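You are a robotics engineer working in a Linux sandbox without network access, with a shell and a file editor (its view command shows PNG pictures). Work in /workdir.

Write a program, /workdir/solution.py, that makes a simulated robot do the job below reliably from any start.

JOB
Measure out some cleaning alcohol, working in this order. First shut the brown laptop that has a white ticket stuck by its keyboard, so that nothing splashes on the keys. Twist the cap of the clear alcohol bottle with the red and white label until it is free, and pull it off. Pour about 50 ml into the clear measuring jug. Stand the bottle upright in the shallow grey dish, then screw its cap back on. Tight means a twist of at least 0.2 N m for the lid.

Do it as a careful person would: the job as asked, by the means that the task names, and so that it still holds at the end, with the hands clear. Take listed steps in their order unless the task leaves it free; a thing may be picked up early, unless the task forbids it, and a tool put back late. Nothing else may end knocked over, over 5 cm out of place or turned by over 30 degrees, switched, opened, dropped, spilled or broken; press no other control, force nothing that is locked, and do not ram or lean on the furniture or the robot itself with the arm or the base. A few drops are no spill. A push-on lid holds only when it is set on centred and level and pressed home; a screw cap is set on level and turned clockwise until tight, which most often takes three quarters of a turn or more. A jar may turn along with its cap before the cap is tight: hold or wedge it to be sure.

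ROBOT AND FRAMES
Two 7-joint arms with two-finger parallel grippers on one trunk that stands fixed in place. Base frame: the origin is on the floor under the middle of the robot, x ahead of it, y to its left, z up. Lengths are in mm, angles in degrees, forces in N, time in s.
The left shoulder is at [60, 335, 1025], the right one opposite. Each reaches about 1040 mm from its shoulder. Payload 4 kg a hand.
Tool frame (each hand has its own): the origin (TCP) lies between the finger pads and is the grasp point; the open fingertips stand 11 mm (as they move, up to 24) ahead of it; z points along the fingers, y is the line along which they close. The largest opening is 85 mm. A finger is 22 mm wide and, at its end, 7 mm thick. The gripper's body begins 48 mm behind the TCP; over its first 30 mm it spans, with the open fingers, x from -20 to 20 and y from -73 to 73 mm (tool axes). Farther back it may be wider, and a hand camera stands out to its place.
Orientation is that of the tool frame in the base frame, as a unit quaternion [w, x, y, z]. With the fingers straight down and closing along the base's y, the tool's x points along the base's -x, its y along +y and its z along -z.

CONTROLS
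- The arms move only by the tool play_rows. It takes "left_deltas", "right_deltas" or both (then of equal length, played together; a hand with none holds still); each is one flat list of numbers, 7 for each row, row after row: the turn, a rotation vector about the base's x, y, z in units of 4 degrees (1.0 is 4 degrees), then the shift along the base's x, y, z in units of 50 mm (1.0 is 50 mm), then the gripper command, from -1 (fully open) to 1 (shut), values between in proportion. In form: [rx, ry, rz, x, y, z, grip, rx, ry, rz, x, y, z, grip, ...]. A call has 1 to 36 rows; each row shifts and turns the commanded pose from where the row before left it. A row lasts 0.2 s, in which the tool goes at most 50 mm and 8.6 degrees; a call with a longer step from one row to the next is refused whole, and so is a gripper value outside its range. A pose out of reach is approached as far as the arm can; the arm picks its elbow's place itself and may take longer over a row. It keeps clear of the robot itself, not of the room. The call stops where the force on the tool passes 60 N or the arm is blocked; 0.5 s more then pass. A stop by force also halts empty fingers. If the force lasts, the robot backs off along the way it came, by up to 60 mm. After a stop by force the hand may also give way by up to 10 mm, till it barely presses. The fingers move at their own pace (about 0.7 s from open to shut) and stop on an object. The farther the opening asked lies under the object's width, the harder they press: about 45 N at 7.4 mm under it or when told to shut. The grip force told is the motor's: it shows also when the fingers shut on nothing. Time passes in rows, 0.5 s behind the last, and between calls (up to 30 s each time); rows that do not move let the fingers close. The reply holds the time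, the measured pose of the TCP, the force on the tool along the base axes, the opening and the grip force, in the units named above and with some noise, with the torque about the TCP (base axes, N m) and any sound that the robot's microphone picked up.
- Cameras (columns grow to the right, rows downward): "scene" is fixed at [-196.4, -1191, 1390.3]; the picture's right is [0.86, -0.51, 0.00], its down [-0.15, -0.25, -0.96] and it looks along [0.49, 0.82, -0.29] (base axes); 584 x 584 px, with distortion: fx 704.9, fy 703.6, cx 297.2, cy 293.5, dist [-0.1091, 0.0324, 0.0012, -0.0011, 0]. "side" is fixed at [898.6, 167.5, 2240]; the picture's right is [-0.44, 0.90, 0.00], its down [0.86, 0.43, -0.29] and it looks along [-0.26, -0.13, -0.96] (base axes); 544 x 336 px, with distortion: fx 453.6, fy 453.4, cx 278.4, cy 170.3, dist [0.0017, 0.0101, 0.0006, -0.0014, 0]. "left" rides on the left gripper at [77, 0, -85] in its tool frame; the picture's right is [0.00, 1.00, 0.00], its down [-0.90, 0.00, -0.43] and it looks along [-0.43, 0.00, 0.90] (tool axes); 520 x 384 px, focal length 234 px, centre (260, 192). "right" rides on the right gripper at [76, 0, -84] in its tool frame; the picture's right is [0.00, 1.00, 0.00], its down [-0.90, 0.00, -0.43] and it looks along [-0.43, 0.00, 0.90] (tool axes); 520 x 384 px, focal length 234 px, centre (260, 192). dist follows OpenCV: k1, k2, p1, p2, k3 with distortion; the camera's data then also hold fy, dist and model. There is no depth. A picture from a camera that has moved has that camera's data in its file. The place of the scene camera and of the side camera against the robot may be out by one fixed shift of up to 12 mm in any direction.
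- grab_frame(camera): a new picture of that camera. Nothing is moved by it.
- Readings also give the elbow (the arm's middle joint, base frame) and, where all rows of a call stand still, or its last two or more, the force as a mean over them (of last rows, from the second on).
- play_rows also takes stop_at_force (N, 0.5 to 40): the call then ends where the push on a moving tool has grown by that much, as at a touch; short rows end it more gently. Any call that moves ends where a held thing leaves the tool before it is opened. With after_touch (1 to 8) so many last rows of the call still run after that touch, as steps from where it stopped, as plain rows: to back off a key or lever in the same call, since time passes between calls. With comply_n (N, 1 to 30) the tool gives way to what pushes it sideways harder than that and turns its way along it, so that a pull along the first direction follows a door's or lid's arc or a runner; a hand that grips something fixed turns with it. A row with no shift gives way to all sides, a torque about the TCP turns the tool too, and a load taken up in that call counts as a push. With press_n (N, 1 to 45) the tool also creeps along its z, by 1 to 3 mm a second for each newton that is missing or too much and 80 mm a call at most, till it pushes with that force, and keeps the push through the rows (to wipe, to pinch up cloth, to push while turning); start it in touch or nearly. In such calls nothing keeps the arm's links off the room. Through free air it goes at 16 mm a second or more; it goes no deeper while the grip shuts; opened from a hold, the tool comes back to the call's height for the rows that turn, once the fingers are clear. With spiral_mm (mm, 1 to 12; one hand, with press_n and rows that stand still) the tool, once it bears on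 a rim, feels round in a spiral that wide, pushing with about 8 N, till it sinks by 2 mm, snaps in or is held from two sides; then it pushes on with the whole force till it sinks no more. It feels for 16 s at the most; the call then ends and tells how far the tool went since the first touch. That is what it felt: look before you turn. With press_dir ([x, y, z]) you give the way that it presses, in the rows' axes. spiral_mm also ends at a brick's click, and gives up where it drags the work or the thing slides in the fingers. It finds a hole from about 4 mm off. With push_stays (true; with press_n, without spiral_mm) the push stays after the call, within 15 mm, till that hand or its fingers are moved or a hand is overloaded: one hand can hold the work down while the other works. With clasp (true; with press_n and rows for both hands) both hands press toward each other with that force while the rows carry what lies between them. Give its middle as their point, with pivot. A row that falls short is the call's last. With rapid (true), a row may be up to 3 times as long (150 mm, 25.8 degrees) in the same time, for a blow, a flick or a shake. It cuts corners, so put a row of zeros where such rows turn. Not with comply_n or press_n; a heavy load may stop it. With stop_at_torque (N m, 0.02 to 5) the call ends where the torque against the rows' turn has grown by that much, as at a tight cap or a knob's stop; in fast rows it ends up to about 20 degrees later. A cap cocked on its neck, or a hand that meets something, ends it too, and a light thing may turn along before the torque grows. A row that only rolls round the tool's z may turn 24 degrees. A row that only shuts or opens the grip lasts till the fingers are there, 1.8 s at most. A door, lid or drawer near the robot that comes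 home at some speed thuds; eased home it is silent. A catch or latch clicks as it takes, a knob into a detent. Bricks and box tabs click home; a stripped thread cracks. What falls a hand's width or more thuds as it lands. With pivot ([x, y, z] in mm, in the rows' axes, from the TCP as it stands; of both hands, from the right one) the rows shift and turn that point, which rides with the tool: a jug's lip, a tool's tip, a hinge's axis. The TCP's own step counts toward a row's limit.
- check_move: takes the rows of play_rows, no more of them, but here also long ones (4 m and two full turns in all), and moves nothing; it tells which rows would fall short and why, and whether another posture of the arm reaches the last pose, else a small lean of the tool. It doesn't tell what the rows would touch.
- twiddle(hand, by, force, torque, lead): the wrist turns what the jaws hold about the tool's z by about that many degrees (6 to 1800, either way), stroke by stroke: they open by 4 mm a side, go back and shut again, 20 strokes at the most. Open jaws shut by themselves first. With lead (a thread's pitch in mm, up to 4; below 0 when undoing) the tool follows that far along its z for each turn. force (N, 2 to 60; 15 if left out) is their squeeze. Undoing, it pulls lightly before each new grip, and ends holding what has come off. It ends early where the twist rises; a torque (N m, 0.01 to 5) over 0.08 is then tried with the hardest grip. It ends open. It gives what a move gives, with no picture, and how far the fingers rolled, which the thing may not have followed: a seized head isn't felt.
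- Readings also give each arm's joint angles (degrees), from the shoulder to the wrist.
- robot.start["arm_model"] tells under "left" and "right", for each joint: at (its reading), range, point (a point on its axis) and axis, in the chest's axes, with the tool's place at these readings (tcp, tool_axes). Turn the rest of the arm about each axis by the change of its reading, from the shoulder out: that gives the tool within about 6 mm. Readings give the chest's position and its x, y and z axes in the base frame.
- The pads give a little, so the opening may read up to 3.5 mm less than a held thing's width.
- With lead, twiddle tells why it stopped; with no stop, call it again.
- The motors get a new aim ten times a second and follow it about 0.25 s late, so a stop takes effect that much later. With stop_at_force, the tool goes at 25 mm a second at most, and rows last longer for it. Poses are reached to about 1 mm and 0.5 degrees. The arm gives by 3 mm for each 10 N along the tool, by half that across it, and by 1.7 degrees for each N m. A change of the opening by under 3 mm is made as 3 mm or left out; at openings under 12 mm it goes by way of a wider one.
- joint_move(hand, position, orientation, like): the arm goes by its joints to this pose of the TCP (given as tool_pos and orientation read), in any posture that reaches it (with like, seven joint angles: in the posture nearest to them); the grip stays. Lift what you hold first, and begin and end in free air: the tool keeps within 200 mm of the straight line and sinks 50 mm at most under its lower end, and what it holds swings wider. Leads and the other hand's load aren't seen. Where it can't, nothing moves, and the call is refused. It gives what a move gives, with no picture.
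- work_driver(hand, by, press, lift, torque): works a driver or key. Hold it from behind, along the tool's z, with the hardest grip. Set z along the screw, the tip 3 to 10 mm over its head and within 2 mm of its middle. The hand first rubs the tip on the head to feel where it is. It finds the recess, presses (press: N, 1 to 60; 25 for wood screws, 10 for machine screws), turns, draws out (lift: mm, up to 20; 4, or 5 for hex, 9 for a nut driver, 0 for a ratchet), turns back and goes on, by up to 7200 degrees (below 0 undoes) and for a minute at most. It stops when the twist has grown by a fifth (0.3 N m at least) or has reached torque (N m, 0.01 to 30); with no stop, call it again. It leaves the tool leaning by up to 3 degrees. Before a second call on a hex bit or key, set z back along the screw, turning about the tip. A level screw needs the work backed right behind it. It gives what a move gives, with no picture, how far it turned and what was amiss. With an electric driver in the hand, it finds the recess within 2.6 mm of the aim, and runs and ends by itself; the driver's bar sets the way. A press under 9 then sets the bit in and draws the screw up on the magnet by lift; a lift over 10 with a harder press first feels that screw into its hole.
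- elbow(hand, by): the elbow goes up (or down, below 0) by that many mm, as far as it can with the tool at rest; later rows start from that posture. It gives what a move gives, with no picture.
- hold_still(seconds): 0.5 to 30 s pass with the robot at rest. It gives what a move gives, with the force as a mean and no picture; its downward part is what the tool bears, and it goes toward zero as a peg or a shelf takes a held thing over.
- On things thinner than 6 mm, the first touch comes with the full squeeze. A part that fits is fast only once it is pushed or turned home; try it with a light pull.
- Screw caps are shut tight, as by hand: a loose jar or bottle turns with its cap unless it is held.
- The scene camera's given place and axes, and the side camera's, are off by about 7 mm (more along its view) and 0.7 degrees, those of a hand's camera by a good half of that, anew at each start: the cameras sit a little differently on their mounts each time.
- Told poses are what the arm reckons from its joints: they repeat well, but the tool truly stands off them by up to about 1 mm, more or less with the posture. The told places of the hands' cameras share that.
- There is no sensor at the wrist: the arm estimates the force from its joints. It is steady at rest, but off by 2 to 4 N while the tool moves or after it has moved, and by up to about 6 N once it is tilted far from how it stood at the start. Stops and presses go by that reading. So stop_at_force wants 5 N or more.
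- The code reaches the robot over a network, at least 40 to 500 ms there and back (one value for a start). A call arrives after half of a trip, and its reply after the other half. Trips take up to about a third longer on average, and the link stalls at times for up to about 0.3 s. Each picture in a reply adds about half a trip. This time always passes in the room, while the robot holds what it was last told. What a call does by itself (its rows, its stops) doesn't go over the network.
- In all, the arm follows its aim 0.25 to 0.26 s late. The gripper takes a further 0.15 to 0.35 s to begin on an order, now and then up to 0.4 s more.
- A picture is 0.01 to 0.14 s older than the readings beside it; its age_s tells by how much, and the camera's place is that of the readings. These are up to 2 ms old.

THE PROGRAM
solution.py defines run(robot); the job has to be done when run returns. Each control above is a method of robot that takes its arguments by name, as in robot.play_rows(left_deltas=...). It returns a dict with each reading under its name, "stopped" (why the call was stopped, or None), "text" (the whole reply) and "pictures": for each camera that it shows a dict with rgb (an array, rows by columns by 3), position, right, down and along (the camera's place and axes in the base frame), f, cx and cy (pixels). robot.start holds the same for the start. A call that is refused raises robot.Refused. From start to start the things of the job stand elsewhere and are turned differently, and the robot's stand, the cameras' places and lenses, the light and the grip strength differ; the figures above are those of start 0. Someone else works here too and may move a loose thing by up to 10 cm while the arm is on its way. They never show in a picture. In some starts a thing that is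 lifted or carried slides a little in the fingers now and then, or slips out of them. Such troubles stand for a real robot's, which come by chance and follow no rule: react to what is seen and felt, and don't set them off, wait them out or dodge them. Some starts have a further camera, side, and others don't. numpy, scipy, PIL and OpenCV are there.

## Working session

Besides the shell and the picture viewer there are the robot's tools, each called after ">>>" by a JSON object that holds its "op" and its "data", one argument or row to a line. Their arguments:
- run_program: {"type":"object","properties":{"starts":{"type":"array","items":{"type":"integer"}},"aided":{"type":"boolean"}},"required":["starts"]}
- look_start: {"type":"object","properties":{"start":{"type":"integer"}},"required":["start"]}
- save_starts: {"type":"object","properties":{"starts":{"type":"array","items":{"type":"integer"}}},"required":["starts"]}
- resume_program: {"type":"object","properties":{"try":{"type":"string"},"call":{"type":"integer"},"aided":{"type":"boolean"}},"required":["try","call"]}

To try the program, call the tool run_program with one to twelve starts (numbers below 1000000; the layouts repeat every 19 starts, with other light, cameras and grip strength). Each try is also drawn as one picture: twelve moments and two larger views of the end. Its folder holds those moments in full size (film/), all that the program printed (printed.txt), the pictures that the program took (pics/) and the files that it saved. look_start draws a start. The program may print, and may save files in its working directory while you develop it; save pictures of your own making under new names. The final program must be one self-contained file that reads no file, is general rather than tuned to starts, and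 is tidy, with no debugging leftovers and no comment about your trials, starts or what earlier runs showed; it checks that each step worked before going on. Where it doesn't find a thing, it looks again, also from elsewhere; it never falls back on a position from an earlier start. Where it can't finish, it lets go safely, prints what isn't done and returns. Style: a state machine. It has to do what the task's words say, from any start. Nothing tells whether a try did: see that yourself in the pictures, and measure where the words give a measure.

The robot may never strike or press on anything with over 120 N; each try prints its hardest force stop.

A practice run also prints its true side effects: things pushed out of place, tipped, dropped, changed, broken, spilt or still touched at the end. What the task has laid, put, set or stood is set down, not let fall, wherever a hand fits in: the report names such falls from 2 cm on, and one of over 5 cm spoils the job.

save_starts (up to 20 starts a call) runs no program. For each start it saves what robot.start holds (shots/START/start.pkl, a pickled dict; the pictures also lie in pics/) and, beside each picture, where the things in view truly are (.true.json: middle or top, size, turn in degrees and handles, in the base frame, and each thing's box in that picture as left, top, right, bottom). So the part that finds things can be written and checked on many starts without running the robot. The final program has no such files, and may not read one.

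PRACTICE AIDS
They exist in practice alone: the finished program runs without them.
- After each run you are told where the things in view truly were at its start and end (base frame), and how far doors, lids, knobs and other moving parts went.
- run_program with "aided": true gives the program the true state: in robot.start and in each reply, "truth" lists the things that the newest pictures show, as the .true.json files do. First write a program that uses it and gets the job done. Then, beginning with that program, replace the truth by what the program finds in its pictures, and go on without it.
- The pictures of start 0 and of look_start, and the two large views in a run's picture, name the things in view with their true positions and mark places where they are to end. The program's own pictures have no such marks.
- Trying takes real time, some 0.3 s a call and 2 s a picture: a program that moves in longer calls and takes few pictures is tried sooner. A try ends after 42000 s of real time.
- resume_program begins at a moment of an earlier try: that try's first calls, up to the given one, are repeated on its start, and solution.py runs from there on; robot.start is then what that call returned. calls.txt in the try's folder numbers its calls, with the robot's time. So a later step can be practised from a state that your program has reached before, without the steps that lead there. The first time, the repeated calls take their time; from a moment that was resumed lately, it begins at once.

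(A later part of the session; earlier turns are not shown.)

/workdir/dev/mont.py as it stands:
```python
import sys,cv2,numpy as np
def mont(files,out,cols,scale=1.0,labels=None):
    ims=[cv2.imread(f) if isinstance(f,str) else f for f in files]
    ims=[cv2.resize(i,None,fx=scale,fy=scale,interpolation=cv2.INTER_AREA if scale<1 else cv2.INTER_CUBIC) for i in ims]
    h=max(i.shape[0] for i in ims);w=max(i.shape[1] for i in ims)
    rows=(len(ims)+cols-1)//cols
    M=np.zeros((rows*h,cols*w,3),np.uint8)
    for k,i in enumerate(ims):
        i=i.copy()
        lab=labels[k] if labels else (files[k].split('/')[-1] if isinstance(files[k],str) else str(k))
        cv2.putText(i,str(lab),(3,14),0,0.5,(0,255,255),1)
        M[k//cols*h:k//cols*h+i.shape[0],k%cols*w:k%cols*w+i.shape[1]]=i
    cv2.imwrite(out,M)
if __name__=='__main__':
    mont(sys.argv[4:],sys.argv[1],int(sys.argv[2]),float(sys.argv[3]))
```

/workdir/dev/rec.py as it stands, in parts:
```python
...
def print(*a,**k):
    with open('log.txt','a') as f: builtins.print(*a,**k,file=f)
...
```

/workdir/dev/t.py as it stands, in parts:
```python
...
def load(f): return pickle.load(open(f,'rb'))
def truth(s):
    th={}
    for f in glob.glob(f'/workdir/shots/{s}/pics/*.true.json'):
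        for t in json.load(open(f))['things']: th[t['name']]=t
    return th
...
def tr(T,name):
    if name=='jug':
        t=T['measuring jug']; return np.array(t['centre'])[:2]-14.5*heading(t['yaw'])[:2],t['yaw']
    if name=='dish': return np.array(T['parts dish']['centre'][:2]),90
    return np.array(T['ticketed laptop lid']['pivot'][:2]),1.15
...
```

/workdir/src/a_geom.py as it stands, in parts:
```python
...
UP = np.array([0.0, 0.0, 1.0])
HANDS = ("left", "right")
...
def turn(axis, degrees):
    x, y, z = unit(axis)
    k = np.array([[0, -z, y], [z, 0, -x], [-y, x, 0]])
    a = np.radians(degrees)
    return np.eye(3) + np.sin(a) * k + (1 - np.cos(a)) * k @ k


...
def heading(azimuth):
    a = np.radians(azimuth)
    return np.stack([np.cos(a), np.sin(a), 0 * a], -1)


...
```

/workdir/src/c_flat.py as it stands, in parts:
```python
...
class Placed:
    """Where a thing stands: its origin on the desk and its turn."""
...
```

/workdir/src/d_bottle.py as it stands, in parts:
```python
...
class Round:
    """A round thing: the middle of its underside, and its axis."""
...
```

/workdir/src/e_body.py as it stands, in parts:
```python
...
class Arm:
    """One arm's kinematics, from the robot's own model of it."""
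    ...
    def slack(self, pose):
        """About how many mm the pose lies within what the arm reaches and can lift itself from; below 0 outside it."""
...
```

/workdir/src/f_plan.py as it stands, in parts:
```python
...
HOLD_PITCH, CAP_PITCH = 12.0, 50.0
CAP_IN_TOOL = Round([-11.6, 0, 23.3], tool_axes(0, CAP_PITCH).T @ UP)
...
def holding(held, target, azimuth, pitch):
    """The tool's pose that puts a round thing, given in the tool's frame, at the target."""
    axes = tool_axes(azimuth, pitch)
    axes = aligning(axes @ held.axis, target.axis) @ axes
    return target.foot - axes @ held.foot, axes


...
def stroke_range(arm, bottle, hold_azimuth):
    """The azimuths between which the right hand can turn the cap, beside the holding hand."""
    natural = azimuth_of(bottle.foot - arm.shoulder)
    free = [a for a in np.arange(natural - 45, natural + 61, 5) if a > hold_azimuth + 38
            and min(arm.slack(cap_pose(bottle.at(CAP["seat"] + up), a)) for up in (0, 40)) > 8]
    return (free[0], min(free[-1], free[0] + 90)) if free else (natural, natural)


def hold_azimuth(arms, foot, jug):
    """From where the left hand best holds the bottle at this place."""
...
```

```bash
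cd /workdir; cat src/d_bottle.py; cat dev/rec.py dev/t.py
```

```text
# ---------------------------------------------------------------- bottle and cap

# Heights over the bottle's foot.
BOTTLE = dict(radius=32.4, inner=31.0, band=34.3, white=60.2, label=101.6, ring=150.0, ring_top=151.7, mouth=168.0)
CAP = dict(radius=15.0, seat=155.0, height=16.0, middle=8.0)
RING_RADIUS, GRIP_HEIGHT = 14.85, 80.0


class Round:
    """A round thing: the middle of its underside, and its axis."""

    def __init__(self, foot, axis=UP):
        self.foot, self.axis = np.asarray(foot, float), unit(axis)

    def at(self, height):
        return self.foot + height * self.axis

    def lean(self):
        return float(np.degrees(np.arccos(np.clip(self.axis[2], -1, 1))))

    def lowest(self):
        """The height of a cap's lowest point."""
        return self.corners(CAP["radius"], 0, CAP["height"])[:, 2].min()

    def in_tool(self, tool):
        return Round((self.foot - tool[0]) @ tool[1], self.axis @ tool[1])

    def carried_by(self, tool):
        return Round(tool[0] + tool[1] @ self.foot, tool[1] @ self.axis)

    def flipped(self):
        return Round(self.at(CAP["height"]), -self.axis)

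    def changed(self, shift, spin=(0, 0, 0)):
        """Shifted, and turned about the height at which it is gripped."""
        axis = from_rotvec(np.array(spin, float)) @ self.axis
        return Round(self.at(GRIP_HEIGHT) + shift - GRIP_HEIGHT * axis, axis)

    def facing(self, view, radius):
        """The way to the camera and across it, and half the angle of the wall that the camera sees."""
        out = view.eye - self.foot
        out = out - (out @ self.axis) * self.axis + [1e-6, 0, 0]
        half = np.degrees(np.arccos(min(radius / np.linalg.norm(out), 1)))
        return unit(out), np.cross(self.axis, unit(out)), half

    def hoop(self, view, height, radius, first, last, n):
        """Part of a circle round the axis; the angles count from the side that faces the camera."""
        near, across, _ = self.facing(view, radius)
        a = np.radians(first + (np.arange(n) + 0.5) / n * (last - first))[:, None]
        return self.at(height) + radius * (np.cos(a) * near + np.sin(a) * across), np.cos(a) * across - np.sin(a) * near

    def flanks(self, view, low, high, radius, n):
        near, across, half = self.facing(view, radius)
        left, right = (radius * (np.cos(a) * near + np.sin(a) * across) for a in np.radians([-half, half]))
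        return joined([line(self.at(low) + right, self.at(high) + right, n),
                       line(self.at(high) + left, self.at(low) + left, n)])

    def corners(self, radius, low, high):
        across = unit(np.cross(self.axis, [0.6, 0.8, 0.01]))
        return np.array([self.at(h) + radius * turn(self.axis, a) @ across
                         for a in range(0, 360, 30) for h in (low, high)])


def cap_edges(cap, view):
    """The red outline of the cap, all but its lower edge."""
    half = cap.facing(view, CAP["radius"])[2]
    edges = [Edge(view, cap.hoop(view, CAP["height"], CAP["radius"], half, 360 - half, 20), "red", "fall")]
    return edges + [Edge(view, cap.flanks(view, 1, CAP["height"] - 1, CAP["radius"], 4), "red", "fall")]


def ring_edges(bottle, view):
    """The outline of the red ring under the cap, on the bare neck."""
    half = bottle.facing(view, CAP["radius"])[2]
    return [Edge(view, bottle.hoop(view, BOTTLE["ring"], RING_RADIUS, -half - 4, half + 4, 20), "red", "fall"),
            Edge(view, bottle.hoop(view, BOTTLE["ring_top"], RING_RADIUS, half + 8, 352 - half, 20), "red", "fall")]


def label_edges(bottle, view):
    r = BOTTLE["radius"]
    half = 0.85 * bottle.facing(view, r)[2]
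    return [Edge(view, bottle.hoop(view, BOTTLE["band"], r, -half, half, 12), "red", "fall"),
            Edge(view, bottle.hoop(view, BOTTLE["white"], r, -half, half, 12), "red", "rise"),
            Edge(view, bottle.flanks(view, BOTTLE["band"] + 2, BOTTLE["white"] - 2, r, 4), "red", "fall"),
            Edge(view, bottle.hoop(view, BOTTLE["label"], r, -half, half, 12), "light", "step"),
            Edge(view, bottle.hoop(view, BOTTLE["label"], r, 85, 275, 24), "light", "step")]


def bottle_edges(bottle, view, capped):
    neck = ring_edges(bottle, view)
    if capped:
        neck = neck[:1] + cap_edges(Round(bottle.at(CAP["seat"]), bottle.axis), view)
    return neck + label_edges(bottle, view)


def red_spots(view):
    """The middles of the picture's red patches."""
    count, _, stats, middles = cv2.connectedComponentsWithStats(((view.redness > 0.2) * view.free).astype(np.uint8))
    return [middles[k] for k in range(1, count) if stats[k, cv2.CC_STAT_AREA] >= 12]


def matched(edges, shares, least=60):
    """The share of the edges' visible length in the picture that was found."""
    lengths = np.array([np.linalg.norm(np.diff(e.view.project(e.points), axis=0), axis=1).clip(0, 2).mean()
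                        * e.visible().sum() for e in edges])
    return float(shares @ lengths / max(lengths.sum(), least))


def find_bottle(views, desks, capped):
    """Finds the bottle standing at one of these heights, or gives None."""
    top = CAP["seat"] + CAP["height"] / 2 if capped else BOTTLE["ring"]
    band, guesses = (BOTTLE["band"] + BOTTLE["white"]) / 2, []
    for view in views:
        for spot in red_spots(view):
            ray = view.ray(spot)
            for height, behind in ((top, 0), (band, 0.8 * BOTTLE["radius"])):
                guesses += [view.on_level(spot, z + height) - height * UP + behind * unit(ray * [1, 1, 0])
                            for z in desks if ray[2] < -0.15 and z + height < view.eye[2] - 30]

    def model(foot):
        return [e for view in views for e in bottle_edges(Round(foot), view, capped)]

    def colour(foot):
        total = 0
        for view in views:
            bottle = Round(foot)
            red = np.vstack([bottle.hoop(view, top, 12, 0, 360, 6)[0], bottle.hoop(view, 50, 30, -50, 50, 6)[0]])
            plain = np.vstack([bottle.hoop(view, top, 30, 60, 300, 6)[0], bottle.hoop(view, 88, 30, -50, 50, 6)[0]])
            for points, sign in ((red, 1), (plain, -1)):
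                total += sign * np.sum((view.sample(view.redness, view.project(points)) > 0.2) * view.sees(points))
        return total

    best, best_match = None, 0.55
    for guess in sorted(guesses, key=colour, reverse=True)[:3]:
        pixels = max(view.f / np.linalg.norm(guess - view.eye) for view in views)
        foot, shares = fit_edges(model, guess, (10, 10, 10 if len(desks) > 1 else 1),
                                 np.geomspace(max(8, 16 * pixels), 2.5, 5))
        if matched(model(foot), shares) > best_match:
            best, best_match = Round(foot), matched(model(foot), shares)
    return best


def fit_standing(views, guess, capped, rise):
    """The upright bottle near a guess, whose height may be off by rise, or None."""
    def model(p):
        return [e for view in views for e in bottle_edges(guess.changed(p), view, capped)]

    pixels = views[-1].f / np.linalg.norm(guess.at(GRIP_HEIGHT) - views[-1].eye)
    shift, shares = fit_edges(model, np.zeros(3), (4, 4, rise), np.geomspace(max(5 * pixels, 5), 2.5, 5))
    return guess.changed(shift) if matched(model(shift), shares) > 0.5 else None


def fit_with_mount(views, guess, capped, mount):
    """The upright bottle and the camera's true mount, from pictures taken on the way to the bottle."""
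    def mounted(p):
        place, axes = turned_mount(mount, p[3:6])
        return place + p[6:], axes

    def model(p):
        return [e for view in views for e in bottle_edges(guess.changed(p[:3]), view.mount_at(mounted(p)), capped)]

    p, shares = fit_edges(model, np.zeros(9), (3, 3, 3, 0.4, 0.4, 0.4, 0.3, 0.3, 0.3), (7, 4, 2.5, 2))
    return (guess.changed(p[:3]), mounted(p)) if matched(model(p), shares) > 0.5 else (None, mount)


def fit_held(view, guess, capped):
    """The bottle in the camera's own hand, where it may have slid and turned between the pads, or None."""
    across = view.tool[1][:, 1]

    def posed(p):
        return guess.changed(p[:3], p[3] * across)

    def model(p):
        ring, label = ring_edges(posed(p), view), label_edges(posed(p), view)
        return ring[:1 if capped else 2] + [label[1], *label[3:]]

    tries = [np.array([*(slid * guess.axis + out * np.cross(across, guess.axis)), lean])
             for slid in np.arange(-24, 12.1, 0.75) for out in (-3, 0, 3) for lean in (-4, -2, 0, 2, 4)]
    best, best_match = None, 0.5
    for start in [np.zeros(4), max(tries, key=lambda p: edge_score(model(p)))]:
        p, shares = fit_edges(model, start, (2, 2, 2, 1.5), (7, 5, 3, 2.5))
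        if shares.mean() > best_match and shares[0] > 0.5:
            best, best_match = posed(p), shares.mean()
        if best_match > 0.75:
            break
    return best


def cap_height(view, bottle):
    """The height of the cap's lower edge over the bottle's foot, or None if no cap is on the neck."""
    def step(height):
        uv, normal = view.normals(*bottle.hoop(view, height, CAP["radius"], -45, 45, 24))
        red = [view.sample(view.redness, view.project(bottle.hoop(view, height + up, CAP["radius"], -45, 45, 24)[0]))
               for up in (1.5, 4, 6.5)]
        return np.mean(view.response("red", "fall", uv, normal).clip(0) * (np.min(red, 0) > 0.2))

    height = max(np.arange(BOTTLE["ring_top"] + 1.5, BOTTLE["mouth"] + 1, 0.1), key=step)
    return float(height) if step(height) > 0.03 else None


def liquid_level(view, bottle):
    """The height at which the liquid covers the far inside of the label, or None if that cannot be seen."""
    heights = np.arange(BOTTLE["label"] - 4, BOTTLE["band"] - 6, -0.25)
    hoops = np.array([Round(bottle.at(h)).hoop(view, 0, BOTTLE["inner"], 152, 208, 29)[0] for h in heights])
    rgb = view.sample(view.rgb, view.project(hoops))
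    green = np.median(rgb / np.median(rgb[:30], (0, 1)) @ [-0.5, 1, -0.5], 1)
    green = np.where(heights > BOTTLE["white"] + 8, green.clip(0), green)
    steps = np.convolve(green, np.r_[np.ones(12), 0, -np.ones(12)] / 12, "valid")
    level = np.average(heights[12:-12], weights=(steps - 0.8 * steps.max()).clip(1e-9))
    return float(level) if steps.max() > 0.015 and level > BOTTLE["band"] + 3.5 else None


def fit_cap(views, guess, forward, spread, reach=8):
    """The cap near a guess and how well it matches. It may be off forward, across and along its axis,
    and tipped forward, by about the four numbers of spread."""
    across = unit(np.cross(guess.axis, forward))
    axes = np.array([np.cross(across, guess.axis), across, guess.axis])

    def posed(p):
        axis = turn(across, p[3]) @ guess.axis
        return Round(guess.at(CAP["middle"]) + p[:3] @ axes - CAP["middle"] * axis, axis)

    def outline(cap, view):
        if (view.eye - guess.at(CAP["middle"])) @ guess.axis < -CAP["height"]:
            cap = cap.flipped()
        half = cap.facing(view, CAP["radius"])[2]
        lower = Edge(view, cap.hoop(view, 0, CAP["radius"], -half, half, 16), "red", "fall")
        return (cap_edges(cap, view) + [lower])[:1 if guess.facing(view, CAP["radius"])[2] < 45 else 3]

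    def model(p):
        return [e for view in views for e in outline(posed(p), view)]

    p, shares = fit_edges(model, np.zeros(4), spread, np.geomspace(reach, 2.5, 4))
    return posed(p), matched(model(p), shares, 30)


def settled(cap, desk):
    """The cap as it comes to lie on the desk when it is let go."""
    if abs(cap.axis[2]) > 0.7:
        axis, up = np.sign(cap.axis[2]) * UP, CAP["middle"]
    else:
        axis, up = unit(cap.axis * [1, 1, 0]), CAP["radius"]
    return Round(np.append(cap.at(CAP["middle"])[:2], desk + up) - CAP["middle"] * axis, axis)


def fit_lying_cap(views, guess, reach):
    if abs(guess.axis[2]) > 0.7:
        return fit_cap(views, guess, heading(0), (5, 5, 0.5, 0.01), reach)
    return fit_cap(views, guess, np.cross(guess.axis, UP), (5, 0.5, 5, 15), reach)


def find_cap(views, heights):
    """Finds the cap lying any way up at one of these heights, or gives None."""
    found = []
    for spot in red_spots(views[-1]):
        for z in heights:
            for axis in [UP] + [heading(a) for a in range(0, 180, 30)]:
                guess = settled(Round(views[-1].on_level(spot, z + 12) - CAP["middle"] * axis, axis), z)
                found.append(fit_lying_cap(views, guess, 5))
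    cap, match = max(found, key=lambda f: f[1], default=(None, 0))
    return cap if match > 0.7 else None


def fit_neck(view, guess):
    """The open bottle seen from above near a guess, by the ring on its neck, or None."""
    def model(p):
        return ring_edges(guess.changed(p), view)

    p, shares = fit_edges(model, np.zeros(3), (4, 4, 0.5), (8, 4, 2.5))
    return guess.changed(p) if matched(model(p), shares) > 0.5 else None


def hide_bottle(view, bottle):
    view.hide(bottle.corners(BOTTLE["radius"] + 4, 0, BOTTLE["label"]))
    view.hide(bottle.corners(CAP["radius"] + 4, BOTTLE["label"], CAP["seat"] + CAP["height"]))

import pickle, time, sys
np.set_printoptions(precision=1, suppress=True, linewidth=170)
import builtins, traceback
def print(*a,**k):
    with open('log.txt','a') as f: builtins.print(*a,**k,file=f)
class Rec:
    """records every picture with readings and truth"""
    def __init__(s, robot):
        s.r=robot; s.start=robot.start; s.Refused=robot.Refused; s.last=robot.start; s.truth={}; s.n=0; s.low=[9999,9999]; s.tag='x'; s.t0=time.time()
        s.note(robot.start)
        if 'pictures' in s.start: pickle.dump({k:v for k,v in s.start.items()},open('start.pkl','wb'))
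    def note(s,o):
        if 'left_tool_pos' in o: s.last=o; s.low=[min(a,int(o[h+'_elbow'][2])) for a,h in zip(s.low,HANDS)]
        for t in o.get('truth') or []: s.truth[t['name']]=t
    def __getattr__(s,name):
        def f(**kw):
            try: o=getattr(s.r,name)(**kw)
            except s.Refused as e: print('REFUSED',name,e); raise
            s.note(o)
            extra=[l for l in o['text'].split('\n') if not l.startswith(('left','right','chest','clock','taken','every row','stops so far'))]
            if [l for l in extra if 'lasted' not in l] or 'would fall short' in o['text']: print('   [%s] %s'%(name,(' | '.join(extra) or o['text']).replace('; the commanded pose now lies on the row\'s line, as far along as the tool got','').replace('the force on the tool changed by as much as was asked','force')[:260]))
            if name=='grab_frame':
                s.n+=1; c=kw['camera']
                pickle.dump(dict(pic=o['pictures'][c],truth=dict(s.truth),last={k:v for k,v in s.last.items() if k not in('pictures','truth')}),open('%03d_%s_%s.pkl'%(s.n,s.tag,c),'wb'))
            return o
        return f
    def show(s,h,tag=''):
        o=s.last; print(tag,'t',o['clock'],'real %d'%(time.time()-s.t0),h,o[h+'_tool_pos'],'F',o[h+'_force'],'T',o[h+'_ft_torque'],'w',o[h+'_grip_width'],o[h+'_gripper_force'],'q',np.round(o[h+'_joint angles']).astype(int).tolist(),'elb',int(o[h+'_elbow'][2]))
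import os; os.environ["OMP_NUM_THREADS"]="1"; os.environ["OPENBLAS_NUM_THREADS"]="1"
import sys,glob,json,pickle,os,time
sys.path.insert(0,'/workdir/dev')
for _f in sorted(glob.glob('/workdir/src/*.py')): exec(compile(open(_f).read(),_f,'exec'))
from mont import mont
np.set_printoptions(precision=2,suppress=True,linewidth=170)
def load(f): return pickle.load(open(f,'rb'))
def truth(s):
    th={}
    for f in glob.glob(f'/workdir/shots/{s}/pics/*.true.json'):
        for t in json.load(open(f))['things']: th[t['name']]=t
    return th
_M={}
def mount_of(s,h):
    if (s,h) not in _M:
        st=load(f'/workdir/shots/{s}/start.pkl'); m=told_mount(st['pictures'][h],pose_in(st,h))
        e=mount_error([View(st['pictures'][h],pose_in(st,h),85,m)]); _M[s,h]=(m[0]+e,m[1])
    return _M[s,h]
def sview(s,h):
    st=load(f'/workdir/shots/{s}/start.pkl'); return View(st['pictures'][h],pose_in(st,h),st[h+'_grip_width'],mount_of(s,h))
def pview(f,h,s):
    d=load(f); return View(d['pic'],pose_in(d['last'],h),d['last'][h+'_grip_width'],mount_of(s,h))
def show(v,edges=(),k=2,gamma=1,pts=None,mask=False):
    im=(255*(np.clip(v.rgb,0,255)/255)**gamma).astype(np.uint8)[...,::-1]
    if mask: im=im.copy(); im[v.free<.5]//=2; im[...,0][v.free<.5]+=90
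    im=cv2.resize(im,None,fx=k,fy=k,interpolation=cv2.INTER_CUBIC)
    P=[e.points for e in edges if e.view is v]+([pts] if pts is not None else [])
    for p in P:
        for u,w in v.project(p).reshape(-1,2):
            if abs(u)<3000 and abs(w)<3000: cv2.circle(im,(int((u+.5)*k),int((w+.5)*k)),1,(0,255,0),-1)
    return im
def sproj(p,X):
    c=(np.asarray(X,float)-p['position'])@np.array([p['right'],p['down'],p['along']]).T
    K=np.array([[p['f'],0,p['cx']],[0,p['fy'],p['cy']],[0,0,1]])
    return cv2.projectPoints(c.reshape(-1,1,3),np.zeros(3),np.zeros(3),K,np.array(p['dist'],float))[0].reshape(-1,2)
def rundir(s): return sorted(glob.glob(f'/workdir/runs/*_start{s}'))[-1]
def rmounts(d):
    f=d+'/mounts.pk'
    if os.path.exists(f): return load(f)
    st=load(d+'/start.pkl'); M={}
    for h in HANDS:
        m=told_mount(st['pictures'][h],pose_in(st,h)); e=mount_error([View(st['pictures'][h],pose_in(st,h),85,m)]); M[h]=(m[0]+e,m[1])
    try: pickle.dump(M,open(f,'wb'))
    except OSError: pass
    return M
def rviews(d,pat='*',start=False,M=None):
    M=M or rmounts(d); V=[]; T={}
    if start:
        st=load(d+'/start.pkl')
        V=[View(st['pictures'][h],pose_in(st,h),85,M[h]) for h in HANDS]
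    for f in sorted(glob.glob(d+f'/[0-9]{pat}.pkl')):
        h=f[:-4].split('_')[-1]
        if h not in HANDS: continue
        x=load(f); v=View(x['pic'],pose_in(x['last'],h),x['last'][h+'_grip_width'],M[h]); v.truth=x['truth']; v.name=os.path.basename(f)[:-4]; v.last=x['last']; V.append(v)
    return V
def tr(T,name):
    if name=='jug':
        t=T['measuring jug']; return np.array(t['centre'])[:2]-14.5*heading(t['yaw'])[:2],t['yaw']
    if name=='dish': return np.array(T['parts dish']['centre'][:2]),90
    return np.array(T['ticketed laptop lid']['pivot'][:2]),1.15
def pmap(f,items):
    from multiprocessing import Pool
    cv2.setNumThreads(0)
    with Pool(2) as p: return p.map(f,list(items))
```

```bash
cd /workdir; cat /tmp/pl.py; cat > /tmp/r1.py <<'E'
exec(open('/workdir/dev/t.py').read())
st=load('/workdir/shots/100/start.pkl'); chest=np.array(st['chest position'])
A={h:Arm(st['arm_model'][h],chest) for h in HANDS}
print(A['right'].upper,A['right'].fore,A['right'].hand,A['right'].low,A['right'].high)
for s in range(100,119):
    T=truth(s); d=np.array([*tr(T,'dish')[0],764.]); j=Placed(*tr(T,'jug')[0],760,tr(T,'jug')[1])
    az=hold_azimuth(A,d,j); lo,hi=stroke_range(A['right'],Round(d),az)
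    sl=lambda a,tip: min(A['right'].slack(holding(CAP_IN_TOOL,Round(d+(168+6)*UP+3*heading(a),turn(heading(a+90),tip)@UP),a,CAP_PITCH)) for _ in [0])
    print(s,d[:2],'bottle',T['alcohol bottle']['centre'][:2],'hold',az,'range %.0f %.0f'%(lo,hi),'tip+15',[int(sl(a,15)) for a in np.linspace(lo,hi,5)],'tip-15',[int(sl(a,-15)) for a in np.linspace(lo,hi,5)])
E
python3 /tmp/r1.py
```

```text
exec(open('/workdir/dev/t.py').read())
HELD=Round(tool_axes(0,12).T@(-80*UP),tool_axes(0,12).T@UP)
def one(s):
    d=glob.glob(f'runs/0[01][089]_start{s}')[0]; st=load(d+'/start.pkl'); V=rviews(d,'*')[:3]; T=rviews(d)[-1].truth
    arms={h:Arm(st['arm_model'][h],np.array(st['chest position'])) for h in HANDS}
    xy,yaw=tr(T,'jug'); jug=Placed(*xy,760,yaw); dish=Placed(*tr(T,'dish')[0],760,90); foot=np.append(T['alcohol bottle']['centre'][:2],760)
    lap=Placed(*tr(T,'l')[0],760,1.15)
    for v in V: hide_bottle(v,Round(foot))
    a1=hold_azimuth(arms,foot,jug); a2=hold_azimuth(arms,dish.origin,jug)
    ob=np.vstack([jug_body(jug),bottle_body(Round(foot)),bottle_body(Round(dish.origin)),arm_body(arms['left'],grasp_pose(foot,a1),60),arm_body(arms['left'],grasp_pose(dish.origin,a2,130),85)])
    t=time.time(); S=bare_spots(V,dish.origin); t1=time.time()-t
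    S2=[(p,c+2e-4*apart(p,dish.origin)) for p,c in S]
    t=time.time(); pose=rest_pose(arms['right'],CAP_IN_TOOL,S2,ob); t3=time.time()-t; sp=CAP_IN_TOOL.carried_by(pose).foot
    im=show(V[2],(),1,.8,pts=np.array([p for p,c in S if c<.03]).reshape(-1,3))
    for u in V[2].project(sp+15*heading(np.arange(0,360,20))): cv2.circle(im,tuple(int(x) for x in u),1,(255,0,255),-1)
    return '%d spot %s az %d room %d clutter %.2f | t %.1f %.1f'%(s,(sp-dish.origin).round(),azimuth_of(pose[1][:,2]),way_down(arms['right'],pose,ob),min(S,key=lambda q:apart(q[0],sp))[1],t1,t3),im
R=pmap(one,range(100,119))
for r in R: print(r[0])
mont([r[1][:300] for r in R],'view/m.png',5,.7)Traceback (most recent call last):
  File "/tmp/r1.py", line 2, in <module>
    st=load('/workdir/shots/100/start.pkl'); chest=np.array(st['chest position'])
  File "<string>", line 7, in load
FileNotFoundError: [Errno 2] No such file or directory: '/workdir/shots/100/start.pkl'
```

```bash
cd /workdir; cat src/b_view.py src/c_flat.py
```

```text
# ---------------------------------------------------------------- pictures

def told_mount(picture, tool):
    """Place and axes of a hand's camera in its tool frame, as the robot tells them."""
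    u, _, vt = np.linalg.svd(np.array([picture["right"], picture["down"], picture["along"]]))
    return (np.array(picture["position"]) - tool[0]) @ tool[1], u @ vt @ tool[1]


def turned_mount(mount, spin):
    """The mount turned about the open pads, which keeps them where they are in the picture."""
    pads, q = np.array([10.0, 0, -10]), from_rotvec(spin)
    return pads + q @ (mount[0] - pads), mount[1] @ q.T


class View:
    """A hand camera's picture, placed by the tool's pose and the camera's mount."""

    def __init__(self, picture, tool, opening, mount):
        self.tool, self.opening = tool, opening
        self.mount_at(mount)
        self.f, self.centre = picture["f"], np.array([picture["cx"], picture["cy"]]) - 0.5
        self.rgb = cv2.GaussianBlur(picture["rgb"].astype(np.float32), (0, 0), 0.7)
        r, g, b = self.rgb.transpose(2, 0, 1)
        light, red, full = (r + g + b) / 3, r - (g + b) / 2, r + (g + b) / 2 + 24
        self.redness = red / full
        self.layers = {"light": light / (cv2.GaussianBlur(light, (0, 0), 6) + 12),
                       "red": red / cv2.GaussianBlur(full, (0, 0), 6)}
        self.free = np.ones(self.rgb.shape[:2], np.float32)
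        self.hide(box((-20, 24), (-42, 42), (-52, -70)) @ tool[1].T + tool[0])
        for side in (1, -1):
            self.hide_finger(tool, opening, side)
        self.free = cv2.erode(self.free, np.ones((7, 7), np.uint8), borderValue=0)

    def mount_at(self, mount):
        self.eye, self.axes = self.tool[0] + self.tool[1] @ mount[0], mount[1] @ self.tool[1].T
        return self

    def hide_finger(self, tool, opening, side):
        gap, tip = opening / 2, fingertip(opening)
        pad = box((-12, 12), (gap - 1, gap + 9), (tip + 1, tip - 38))
        back = box((-12, 12), (gap + 8, gap + 15), (tip - 14, tip - 38))
        link = np.vstack([box((-20, 20), (gap - 2, gap + 30), (tip - 38,)), box((-20, 20), (8, 75), (-60,))])
        for part in (pad, back, link):
            self.hide(part * [1, side, 1] @ tool[1].T + tool[0])

    def project(self, points):
        c = (np.asarray(points, float) - self.eye) @ self.axes.T
        return c[..., :2] / np.maximum(c[..., 2:], 1.0) * self.f + self.centre

    def ray(self, uv):
        uv = (np.asarray(uv, float) - self.centre) / self.f
        return unit(np.concatenate([uv, np.ones_like(uv[..., :1])], -1) @ self.axes)

    def on_level(self, uv, z):
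        d = self.ray(uv)
        return self.eye + d * ((z - self.eye[2]) / d[..., 2:])

    @staticmethod
    def sample(image, uv):
        flat = np.clip(uv, -9, 9999).astype(np.float32).reshape(-1, uv.shape[-2], 2)
        values = cv2.remap(image, flat, None, cv2.INTER_LINEAR, borderMode=cv2.BORDER_REPLICATE)
        return values.reshape(uv.shape[:-1] + image.shape[2:]).astype(float)

    def sees(self, points):
        return self.sample(self.free, self.project(points)) > 0.5

    def hide(self, points):
        """Leaves out the part of the picture that a body with these corners covers."""
        if np.all((points - self.eye) @ self.axes[2] > 10):
            cv2.fillConvexPoly(self.free, cv2.convexHull(np.round(self.project(points)).astype(np.int32)), 0)

    def normals(self, points, tangents):
        """Image places of a curve's points, and unit vectors to the curve's right hand."""
        uv = self.project(points)
        t = self.project(points + 0.1 * tangents) - uv
        t /= np.linalg.norm(t, axis=-1, keepdims=True) + 1e-9
        return uv, np.stack([-t[..., 1], t[..., 0]], -1)

    def response(self, layer, kind, uv, normal):
        """How much of an edge is at uv: a rise or fall along the normal, either, or a thin line."""
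        image = self.layers[layer]
        if kind == "line":
            a, b = (self.sample(image, uv + k * normal) for k in (2.2, -2.2))
            return self.sample(image, uv) - np.maximum(a, b)
        step = self.sample(image, uv + normal) - self.sample(image, uv - normal)
        return {"rise": step, "fall": -step, "step": np.abs(step)}[kind]


class Edge:
    """A curve of a thing's model and what it looks like in one view."""

    def __init__(self, view, curve, layer, kind, least=0.04, masked=True):
        self.view, (self.points, self.tangents) = view, curve
        self.layer, self.kind, self.least, self.masked = layer, kind, least, masked

    def visible(self):
        if self.masked:
            return self.view.sees(self.points)
        uv = self.view.project(self.points)
        return np.all((uv > 2) & (uv < np.array(self.view.free.shape[::-1]) - 3), -1)

    def strength(self):
        uv, normal = self.view.normals(self.points, self.tangents)
        r = self.view.response(self.layer, self.kind, uv, normal)
        return np.clip(r / (3 * self.least), -0.3, 1) * self.visible()

    def match(self, reach):
        """The strongest such edge within reach pixels of each point: its place, normal, and if found."""
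        uv, normal = self.view.normals(self.points, self.tangents)
        offsets = np.arange(-reach - 0.5, reach + 0.6, 0.5)
        r = self.view.response(self.layer, self.kind, uv[:, None] + offsets[:, None] * normal[:, None],
                               normal[:, None])
        peak = (r[:, 1:-1] >= r[:, :-2]) & (r[:, 1:-1] > r[:, 2:])
        merit = np.where(peak, r[:, 1:-1] * (1 - 0.4 * (offsets[1:-1] / reach) ** 2), 0)
        rows, k = np.arange(len(uv)), merit.argmax(1) + 1
        before, top, after = r[rows, k - 1], r[rows, k], r[rows, k + 1]
        shift = offsets[k] + 0.25 * np.clip((after - before) / (2 * top - before - after + 1e-9), -1, 1)
        return uv + shift[:, None] * normal, normal, (merit.max(1) > self.least) & self.visible()


def edge_score(edges):
    return sum(e.strength().sum() for e in edges) / sum(len(e.points) for e in edges)


def fit_edges(model, guess, spread, reaches=(6, 4, 2.5, 2)):
    """Moves a model's parameters till its edges lie on the pictures'.

    Returns them, and for each edge the share of its visible points that found their match.
    """
    guess, spread = np.array(guess, float), np.array(spread, float)
    params = guess.copy()
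    for reach in reaches:
        matches = [e.match(reach) for e in model(params)]

        def misses(p):
            return [((e.view.project(e.points) - uv) * n).sum(1)[ok]
                    for e, (uv, n, ok) in zip(model(p), matches)]

        def cost(p):
            miss = np.concatenate(misses(p)) / max(0.6, reach / 4)
            return np.append(np.sign(miss) * np.sqrt(np.log1p(miss ** 2)), (p - guess) / spread)

        params = least_squares(cost, params, x_scale=spread, max_nfev=12).x
    shares = [np.sum(np.abs(m) < 0.6 * reach) / max(e.visible().sum(), 3) for e, m in zip(model(params), misses(params))]
    return params, np.array(shares)


PAD_STRIP = dict(x=10.5, inner=44.0, outer=49.45, front=7.8, back=-26.5)


def mount_error(views):
    """The shift of a hand's camera (tool axes), from the light strips on the open fingers' pads."""
    s = PAD_STRIP

    def model(shift):
        edges = []
        for view in views:
            for side in (1, -1):
                ends = [(s["inner"], s["front"]), (s["inner"], s["back"]), (s["outer"], s["back"]),
                        (s["outer"], s["front"] - 18), (s["outer"], s["front"])]
                p = [view.tool[1] @ (np.array([s["x"], side * y, z]) - shift) + view.tool[0] for y, z in ends]
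                inward = "fall" if side > 0 else "rise"
                edges += [Edge(view, line(p[0], p[1], 14), "light", inward, 0.1, False),
                          Edge(view, line(p[1], p[2], 6), "light", inward, 0.06, False),
                          Edge(view, line(p[2], p[3], 8), "light", inward, 0.1, False),
                          Edge(view, line(p[4], p[0], 5), "light", "step", 0.06, False)]
        return edges

    edges = model(np.zeros(3))
    steps = np.arange(-12, 12.1, 0.8)
    shifts = box(steps, steps, steps)
    score = np.zeros(len(shifts))
    for e in edges:
        points = e.points[None] - (shifts @ e.view.tool[1].T)[:, None]
        score += Edge(e.view, (points, e.tangents), e.layer, e.kind, e.least, False).strength().sum(1)
    shift, shares = fit_edges(model, shifts[score.argmax()], (2, 2, 2), (2.5, 2))
    return shift if shares.mean() > 0.5 else None


# ---------------------------------------------------------------- laptop, dish and jug

JUG = dict(height=145.0, radius=60.0, spout=72.0, handle=102.0)
LAPTOP = dict(hinge=26.0, lid=270.0, depth=277.0, half=192.0, shut=32.0)
DISH = dict(half=(65.0, 45.0), rim=12.0)


def joined(curves):
    return np.vstack([c[0] for c in curves]), np.vstack([c[1] for c in curves])


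def sides(xs, ys, z, spacing):
    """The four sides of a level rectangle, counter-clockwise."""
    corners = box(xs, ys, (z,))[[0, 2, 3, 1, 0]]
    return [line(a + 3 * unit(b - a), b - 3 * unit(b - a), max(3, int(np.linalg.norm(b - a) / spacing)))
            for a, b in zip(corners, corners[1:])]


def jug_rim():
    angles = np.linspace(20, 340, 55)
    rim = heading(angles) * (59 + 12 * np.exp(-((angles - 180) / 23) ** 2))[:, None] + (JUG["height"] - 1) * UP
    return (rim[1:] + rim[:-1]) / 2, unit(np.diff(rim, axis=0))


# Level edges in each thing's own frame, with heights over the desk, and how they look.
# The laptop's origin lies under its hinge, with x away from its user; its edges are the ticket's
# and the keyboard's. The jug's x points to its handle.
SHAPES = {
    "laptop": [(joined(sides((-250, -211), (-163, -100), 20, 5)), "light", "fall", 0.04),
               (joined(sides((-168, -44), (-172, 172), 20, 18)), "light", "rise", 0.06)],
    "dish": [(side, "light", "fall", 0.07) for side in sides((-65, 65), (-45, 45), 11, 8)],
    "jug": [(jug_rim(), "light", "line", 0.02)],
}
TURNS = {"laptop": np.arange(-45, 46, 2.5), "dish": np.arange(0, 180, 5), "jug": np.arange(0, 360, 12)}
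LEAST_MATCH = {"laptop": 0.5, "dish": 0.33, "jug": 0.55}


class Placed:
    """Where a thing stands: its origin on the desk and its turn."""

    def __init__(self, x, y, z, yaw):
        self.origin, self.yaw, self.axes = np.array([x, y, z], float), float(yaw), turn(UP, yaw)

    def point(self, own):
        return np.asarray(own, float) @ self.axes.T + self.origin

    def own(self, points):
        return (points - self.origin) @ self.axes


def shape_edges(name, placed, views):
    return [Edge(view, (placed.point(points), tangents @ placed.axes.T), *looks)
            for (points, tangents), *looks in SHAPES[name] for view in views]


def likely_places(name, views, around, span, count=4, cell=3.0):
    """The places and turns on the desk at which the pictures hold most of a thing's edges."""
    n = int(span / cell)
    rim = int(max(np.linalg.norm(part[0][0][:, :2], axis=1).max() for part in SHAPES[name]) / cell) + 2
    steps = np.arange(-n - rim, n + rim + 1) * cell
    grid = box(steps, steps, (0,)).reshape(len(steps), len(steps), 3) + around
    score, evidence = np.zeros((len(TURNS[name]), 2 * n + 1, 2 * n + 1), np.float32), {}
    for (points, tangents), *looks in SHAPES[name]:
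        level = grid + points[0, 2] * UP
        weight = np.maximum(sum(view.sees(level) * 1.0 for view in views), 1) ** -0.7
        for plane, yaw in zip(score, TURNS[name]):
            cells = np.round(points @ turn(UP, yaw).T / cell).astype(int) + rim
            for (i, j, _), tangent in zip(cells, tangents):
                way = round((azimuth_of(tangent) + yaw) / 22.5) % 16 * 22.5
                if (way, *looks) not in evidence:
                    total = sum(Edge(view, (level, heading(way)), *looks).strength() for view in views)
                    evidence[(way, *looks)] = (total * weight).astype(np.float32)
                plane += evidence[(way, *looks)][i:i + 2 * n + 1, j:j + 2 * n + 1]
    best, found = score.max(0), []
    for _ in range(count):
        i, j = np.unravel_index(best.argmax(), best.shape)
        found.append((*grid[i + rim, j + rim, :2], TURNS[name][score[:, i, j].argmax()]))
        best[max(i - 6, 0):i + 7, max(j - 6, 0):j + 7] = -np.inf
    return found


def find_shape(name, views, around, span):
    """Finds the laptop, the dish or the jug within span of a place on the desk, or gives None."""
    def model(p):
        return shape_edges(name, Placed(p[0], p[1], around[2], p[2]), views)

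    for guess in likely_places(name, views, around, span):
        (x, y, yaw), shares = fit_edges(model, guess, (6, 6, 8), (5, 3.5, 3))
        seen = np.array([e.visible().mean() for e in model((x, y, yaw))]).reshape(-1, len(views))
        if np.min((shares.reshape(seen.shape) * seen).sum(1) / np.maximum(seen.sum(1), 0.8)) > LEAST_MATCH[name]:
            return Placed(x, y, around[2], yaw)
    return None


def still_there(name, placed, before, now):
    """Whether a thing's edges, as far as they are not hidden, lie where an earlier picture from there shows them."""
    for old, new in zip(shape_edges(name, placed, [before]), shape_edges(name, placed, [now])):
        (was, normal, found), (lies, _, again) = old.match(2.5), new.match(2.5)
        same = again & (np.abs(((lies - was) * normal).sum(1)) < 1.2)
        compared = found & new.visible()
        if compared.sum() >= 4 and same[compared].mean() < 0.45:
            return False
    return True


def bare_spots(views, around):
    """Places near one on the desk, each with the share of its surroundings that does not look like bare desk."""
    spots = around + box(range(-300, 301, 20), range(-300, 301, 20), (0,))
    patch = spots[:, None] + np.vstack([r * heading(np.arange(0, 360, 15)) for r in np.arange(3, 56, 4)])
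    shares = []
    for view in views:
        uv, seen = view.project(patch), view.sees(patch)
        rough = np.ptp([view.sample(view.layers["light"], uv + step) for step in ((0, 0), (2, 0), (0, 2))], axis=0) > 0.07
        colour = np.log(view.sample(view.rgb, uv) + 10)
        colour -= np.median(colour[:, :24][np.linalg.norm(spots - around, axis=1) < 160], (0, 1))
        odd = (np.abs(colour.mean(-1)) > 0.5) | (np.abs(colour[..., 0] - colour[..., 2]) > 0.2)
        shares.append(np.mean(rough | odd | ~seen, 1))
    return list(zip(spots, np.min(shares, 0)))


def lid_angle(views, laptop):
    """How far the lid stands open, from the edges of its dark outline."""
    def score(angle):
        out = np.array([-np.cos(np.radians(angle)), 0, np.sin(np.radians(angle))])
        corners = [laptop.point(r * out + [0, side * LAPTOP["half"], LAPTOP["hinge"]])
                   for r, side in ((40, -1), (LAPTOP["lid"], -1), (LAPTOP["lid"], 1), (40, 1))]
        total = 0
        for view in views:
            facing = np.cross(corners[1] - corners[0], corners[2] - corners[1]) @ (view.eye - corners[0]) > 0
            curve = joined([line(a, b, 20) for a, b in zip(corners, corners[1:])])
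            total += Edge(view, curve, "light", "rise" if facing else "fall", 0.06).strength().sum()
            inside = np.vstack([line(a, b, 8)[0] for a, b in zip(line(corners[0], corners[1], 8)[0],
                                                                 line(corners[3], corners[2], 8)[0])])
            light = view.sample(view.rgb.mean(2), view.project(inside))
            total -= np.sum((light > np.median(view.rgb)) * view.sees(inside))
        return total

    angles = np.arange(0, 125.0)
    return float(angles[np.convolve([score(a) for a in angles], np.ones(3), "same").argmax()])
```

```bash
cd /workdir; cat > /tmp/r1.py <<'E'
exec(open('/workdir/dev/t.py').read())
st=load('/workdir/runs/020_start160/start.pkl'); chest=np.array(st['chest position'])
A={h:Arm(st['arm_model'][h],chest) for h in HANDS}
print(A['right'].upper,A['right'].fore,A['right'].hand,A['right'].low,A['right'].high)
TT={}
for s in range(100,119):
    d=glob.glob(f'runs/0[01][089]_start{s}')[0]; TT[s]=load(sorted(glob.glob(d+'/[0-9]*.pkl'))[-1])['truth']
pickle.dump(TT,open('dev/layouts.pk','wb'))
for s in range(100,119):
    T=TT[s]; d=np.array([*tr(T,'dish')[0],764.]); j=Placed(*tr(T,'jug')[0],760,tr(T,'jug')[1])
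    az=hold_azimuth(A,d,j); lo,hi=stroke_range(A['right'],Round(d),az)
    sl=lambda a,tip: min(A['right'].slack(holding(CAP_IN_TOOL,Round(d+(168+6)*UP+3*heading(a),turn(heading(a+90),tip)@UP),a,CAP_PITCH)) for _ in [0])
    print(s,d[:2],'bottle',T['alcohol bottle']['centre'][:2],'jug',j.origin[:2].round(),'hold',az,'range %.0f %.0f'%(lo,hi),'tip+15',[int(sl(a,15)) for a in np.linspace(lo,hi,5)],'tip-15',[int(sl(a,-15)) for a in np.linspace(lo,hi,5)])
E
python3 /tmp/r1.py
```

```text
420.76450658295784 314.4711592499382 309.50008077543373 [-175. -126. -175.    2. -175. -117. -175.] [175. 126. 175. 145. 175. 117. 175.]
100 [ 800. -120.] bottle [683.0, -60.0] jug [ 688. -309.] hold -70.0 range -29 61 tip+15 [7, 37, 48, 37, 7] tip-15 [104, 174, 192, 174, 104]
101 [800. -70.] bottle [546.0, -43.0] jug [ 708. -333.] hold -70.0 range -26 64 tip+15 [-6, 23, 34, 23, -6] tip-15 [90, 159, 177, 159, 90]
102 [ 800. -120.] bottle [698.0, -58.0] jug [ 546. -145.] hold -70.0 range -29 61 tip+15 [7, 37, 48, 37, 7] tip-15 [104, 174, 192, 174, 104]
103 [750. -20.] bottle [493.0, 25.0] jug [ 574. -192.] hold -70.0 range -21 69 tip+15 [19, 49, 60, 49, 19] tip-15 [116, 186, 205, 186, 116]
104 [ 750. -220.] bottle [650.0, -240.0] jug [ 541. -409.] hold -70.0 range -31 59 tip+15 [81, 108, 114, 98, 65] tip-15 [189, 203, 186, 229, 149]
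105 [ 850. -120.] bottle [579.0, -6.0] jug [ 797. -415.] hold -65.0 range -25 60 tip+15 [-30, -4, 2, -9, -38] tip-15 [78, 131, 143, 124, 59]
106 [750. -20.] bottle [558.0, 60.0] jug [ 514. -232.] hold -70.0 range -21 69 tip+15 [19, 49, 60, 49, 19] tip-15 [116, 186, 205, 186, 116]
107 [ 700. -220.] bottle [566.0, -236.0] jug [ 542. -431.] hold -70.0 range -30 60 tip+15 [127, 153, 160, 144, 110] tip-15 [227, 156, 139, 183, 194]
108 [ 850. -170.] bottle [581.0, -114.0] jug [ 658. -277.] hold -60.0 range -19 56 tip+15 [-5, 10, 12, -1, -27] tip-15 [123, 150, 153, 131, 69]
109 [ 650. -220.] bottle [406.0, -120.0] jug [ 418. -459.] hold -70.0 range -29 61 tip+15 [172, 198, 205, 189, 155] tip-15 [182, 110, 92, 137, 210]
110 [ 700. -220.] bottle [547.0, -258.0] jug [ 565. -453.] hold -70.0 range -30 60 tip+15 [127, 153, 160, 144, 110] tip-15 [227, 156, 139, 183, 194]
111 [700. -70.] bottle [461.0, 152.0] jug [ 560. -245.] hold -70.0 range -23 67 tip+15 [81, 111, 122, 111, 81] tip-15 [177, 207, 177, 207, 177]
112 [ 800. -170.] bottle [571.0, -67.0] jug [ 717. -445.] hold -70.0 range -28 62 tip+15 [27, 53, 59, 43, 10] tip-15 [135, 193, 203, 177, 95]
113 [ 750. -170.] bottle [503.0, -83.0] jug [ 622. -462.] hold -70.0 range -32 58 tip+15 [64, 94, 105, 94, 64] tip-15 [161, 224, 194, 224, 161]
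114 [ 700. -120.] bottle [456.0, 124.0] jug [ 464. -415.] hold -70.0 range -27 63 tip+15 [97, 127, 138, 127, 97] tip-15 [193, 191, 161, 191, 193]
115 [ 850. -220.] bottle [686.0, -186.0] jug [ 589. -395.] hold -45.0 range -2 58 tip+15 [19, 21, 12, -3, -27] tip-15 [160, 162, 149, 115, 57]
116 [ 700. -170.] bottle [457.0, 56.0] jug [ 510. -408.] hold -70.0 range -31 59 tip+15 [109, 140, 151, 140, 109] tip-15 [205, 178, 147, 178, 205]
117 [750. -20.] bottle [466.0, 130.0] jug [ 569. -279.] hold -70.0 range -21 69 tip+15 [19, 49, 60, 49, 19] tip-15 [116, 186, 205, 186, 116]
118 [ 750. -170.] bottle [562.0, -100.0] jug [ 576. -438.] hold -70.0 range -32 58 tip+15 [64, 94, 105, 94, 64] tip-15 [161, 224, 194, 224, 161]
```

```bash
cd /workdir; cat dev/x5.py; cat runs/019_start150/log.txt | cut -c1-200 | tail -40; grep -n "" runs/020_start146/calls.txt | sed -n '135,175p' | cut -c1-160
```

```text
def run(robot):
    r=REC[0]=Rec(robot)
    b=Body.__new__(Body); b.robot=r; b.asked={'left':85.,'right':22.}; b.rest()
    p,R=b.pose('right'); az=azimuth_of(R[:,2]); d=heading(az); y=R[:,1]
    held=Round([-14.2,0,25.6],UP@R); c0=held.carried_by((p,R)).foot; n0=c0+[0.4,-1.0,-4.2]
    def st(tag):
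        b.rest(); L=r.last; r.grab_frame(camera='left'); print(tag,'d',held.carried_by(b.pose('right')).foot-n0,'F',L['right_force'],'t',L['clock'],r.truth['lid']['centre'],r.truth['lid']['tilt'],r.truth['alcohol bottle']['centre'],r.truth['alcohol bottle']['tilt'])
    def P(n,out,up,tip): return holding(held,Round(n+out*d+up*UP,turn(np.cross(UP,d),tip)@UP),az,CAP_PITCH)
    for off in ((0,0),(1.5,0),(-1.5,0),(0,1.5),(0,-1.5),(1.5,1.5),(-1.5,-1.5),(-1.5,1.5),(1.5,-1.5),(2.5,0),(0,2.5)):
        n=n0+off[0]*d+off[1]*y
        b.move('right',P(n,2,8,15),step=3); b.move('right',P(n,2,6,15),step=3)
        poses=[b.pose('right')]
        for k in ((2,1.3,15),(-1.5,1.0,15),(-1.5,-3,6),(0,-6,0)): poses+=between(poses[-1],P(n,*k),1.0,2.5)
        s=b.follow('right',poses[1:],stop_at_force=7)
        st('%s %s'%(off,'STOP' if s else 'ok'))
        b.follow('right',between(b.pose('right'),moved(b.pose('right'),14*UP),3,3))
(0, 0) ok d [ 0.1 -0.2 -5.8] F [0.5, 0.5, 2.6] t 307.5 [800.0, -172.0, 935.0] 1 [800.0, -172.0, 848.0] 0
(1.5, 0) ok d [ 1.   0.4 -6.3] F [-1.9, 1.2, 2.3] t 321.3 [801.0, -172.0, 935.0] 1 [800.0, -172.0, 848.0] 0
(-1.5, 0) ok d [ 0.  -1.3 -6.4] F [0.9, -1.1, 2.5] t 334.8 [800.0, -173.0, 934.0] 1 [800.0, -173.0, 848.0] 0
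(0, 1.5) ok d [ 1.4 -1.4 -6.6] F [-0.6, 0.3, 3.2] t 348.5 [802.0, -173.0, 934.0] 1 [800.0, -173.0, 848.0] 0
   [play_rows] stopped in row 21 (right hand): force
(0, -1.5) STOP d [-1.6  0.7 -0.3] F [-1.6, 0.6, 3.5] t 360.8 [799.0, -170.0, 940.0] 7 [800.0, -173.0, 848.0] 0
(1.5, 1.5) ok d [ 2.1  1.  -6.5] F [-2.1, 1.7, 3.7] t 374.8 [802.0, -171.0, 934.0] 1 [801.0, -172.0, 848.0] 1
(-1.5, -1.5) ok d [-1.9 -0.9 -6.4] F [-0.7, 2.6, 2.3] t 388.2 [798.0, -173.0, 934.0] 0 [800.0, -173.0, 848.0] 0
(-1.5, 1.5) ok d [ 0.6 -2.  -6.3] F [0.6, 0.8, 0.7] t 402.1 [801.0, -174.0, 934.0] 1 [800.0, -173.0, 848.0] 0
   [play_rows] stopped in row 23 (right hand): force
(1.5, -1.5) STOP d [-0.7  1.3 -1.5] F [-0.1, -2.0, 3.7] t 415.0 [800.0, -170.0, 939.0] 7 [800.0, -172.0, 848.0] 0
   [play_rows] stopped in row 26 (right hand): force
(2.5, 0) STOP d [ 2.   1.8 -0.9] F [-1.5, 1.0, 5.9] t 428.2 [802.0, -170.0, 940.0] 3 [800.0, -173.0, 848.0] 0
   [play_rows] stopped in row 28 (right hand): force
(0, 2.5) STOP d [ 2.6  0.3 -0.6] F [-0.1, 1.1, 1.7] t 441.5 [803.0, -172.0, 940.0] 1 [800.0, -173.0, 848.0] 0
135:135 266.8 s play_rows
136:136 267.8 s hold_still
137:137 267.9 s grab_frame
138:138 269.5 s play_rows
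139:139 271.6 s play_rows
140:140 273.2 s hold_still
141:141 274.0 s play_rows
142:142 277.4 s play_rows
143:143 279.0 s hold_still
144:144 280.1 s play_rows
145:145 283.0 s play_rows
146:146 284.6 s hold_still
147:147 285.6 s play_rows
148:148 288.2 s play_rows
149:149 289.8 s hold_still
150:150 295.5 s play_rows
151:151 297.1 s hold_still
152:152 298.5 s play_rows
153:153 300.1 s hold_still
154:154 302.0 s play_rows
155:155 303.6 s hold_still
156:156 305.0 s play_rows
157:157 306.6 s hold_still
158:158 308.5 s play_rows
159:159 310.1 s hold_still
160:160 311.5 s play_rows
161:161 313.0 s hold_still
162:162 319.0 s play_rows
163:163 321.2 s play_rows
164:164 322.6 s play_rows
165:165 324.4 s play_rows
166:166 325.4 s hold_still
167:167 325.5 s grab_frame
168:168 327.8 s play_rows
```

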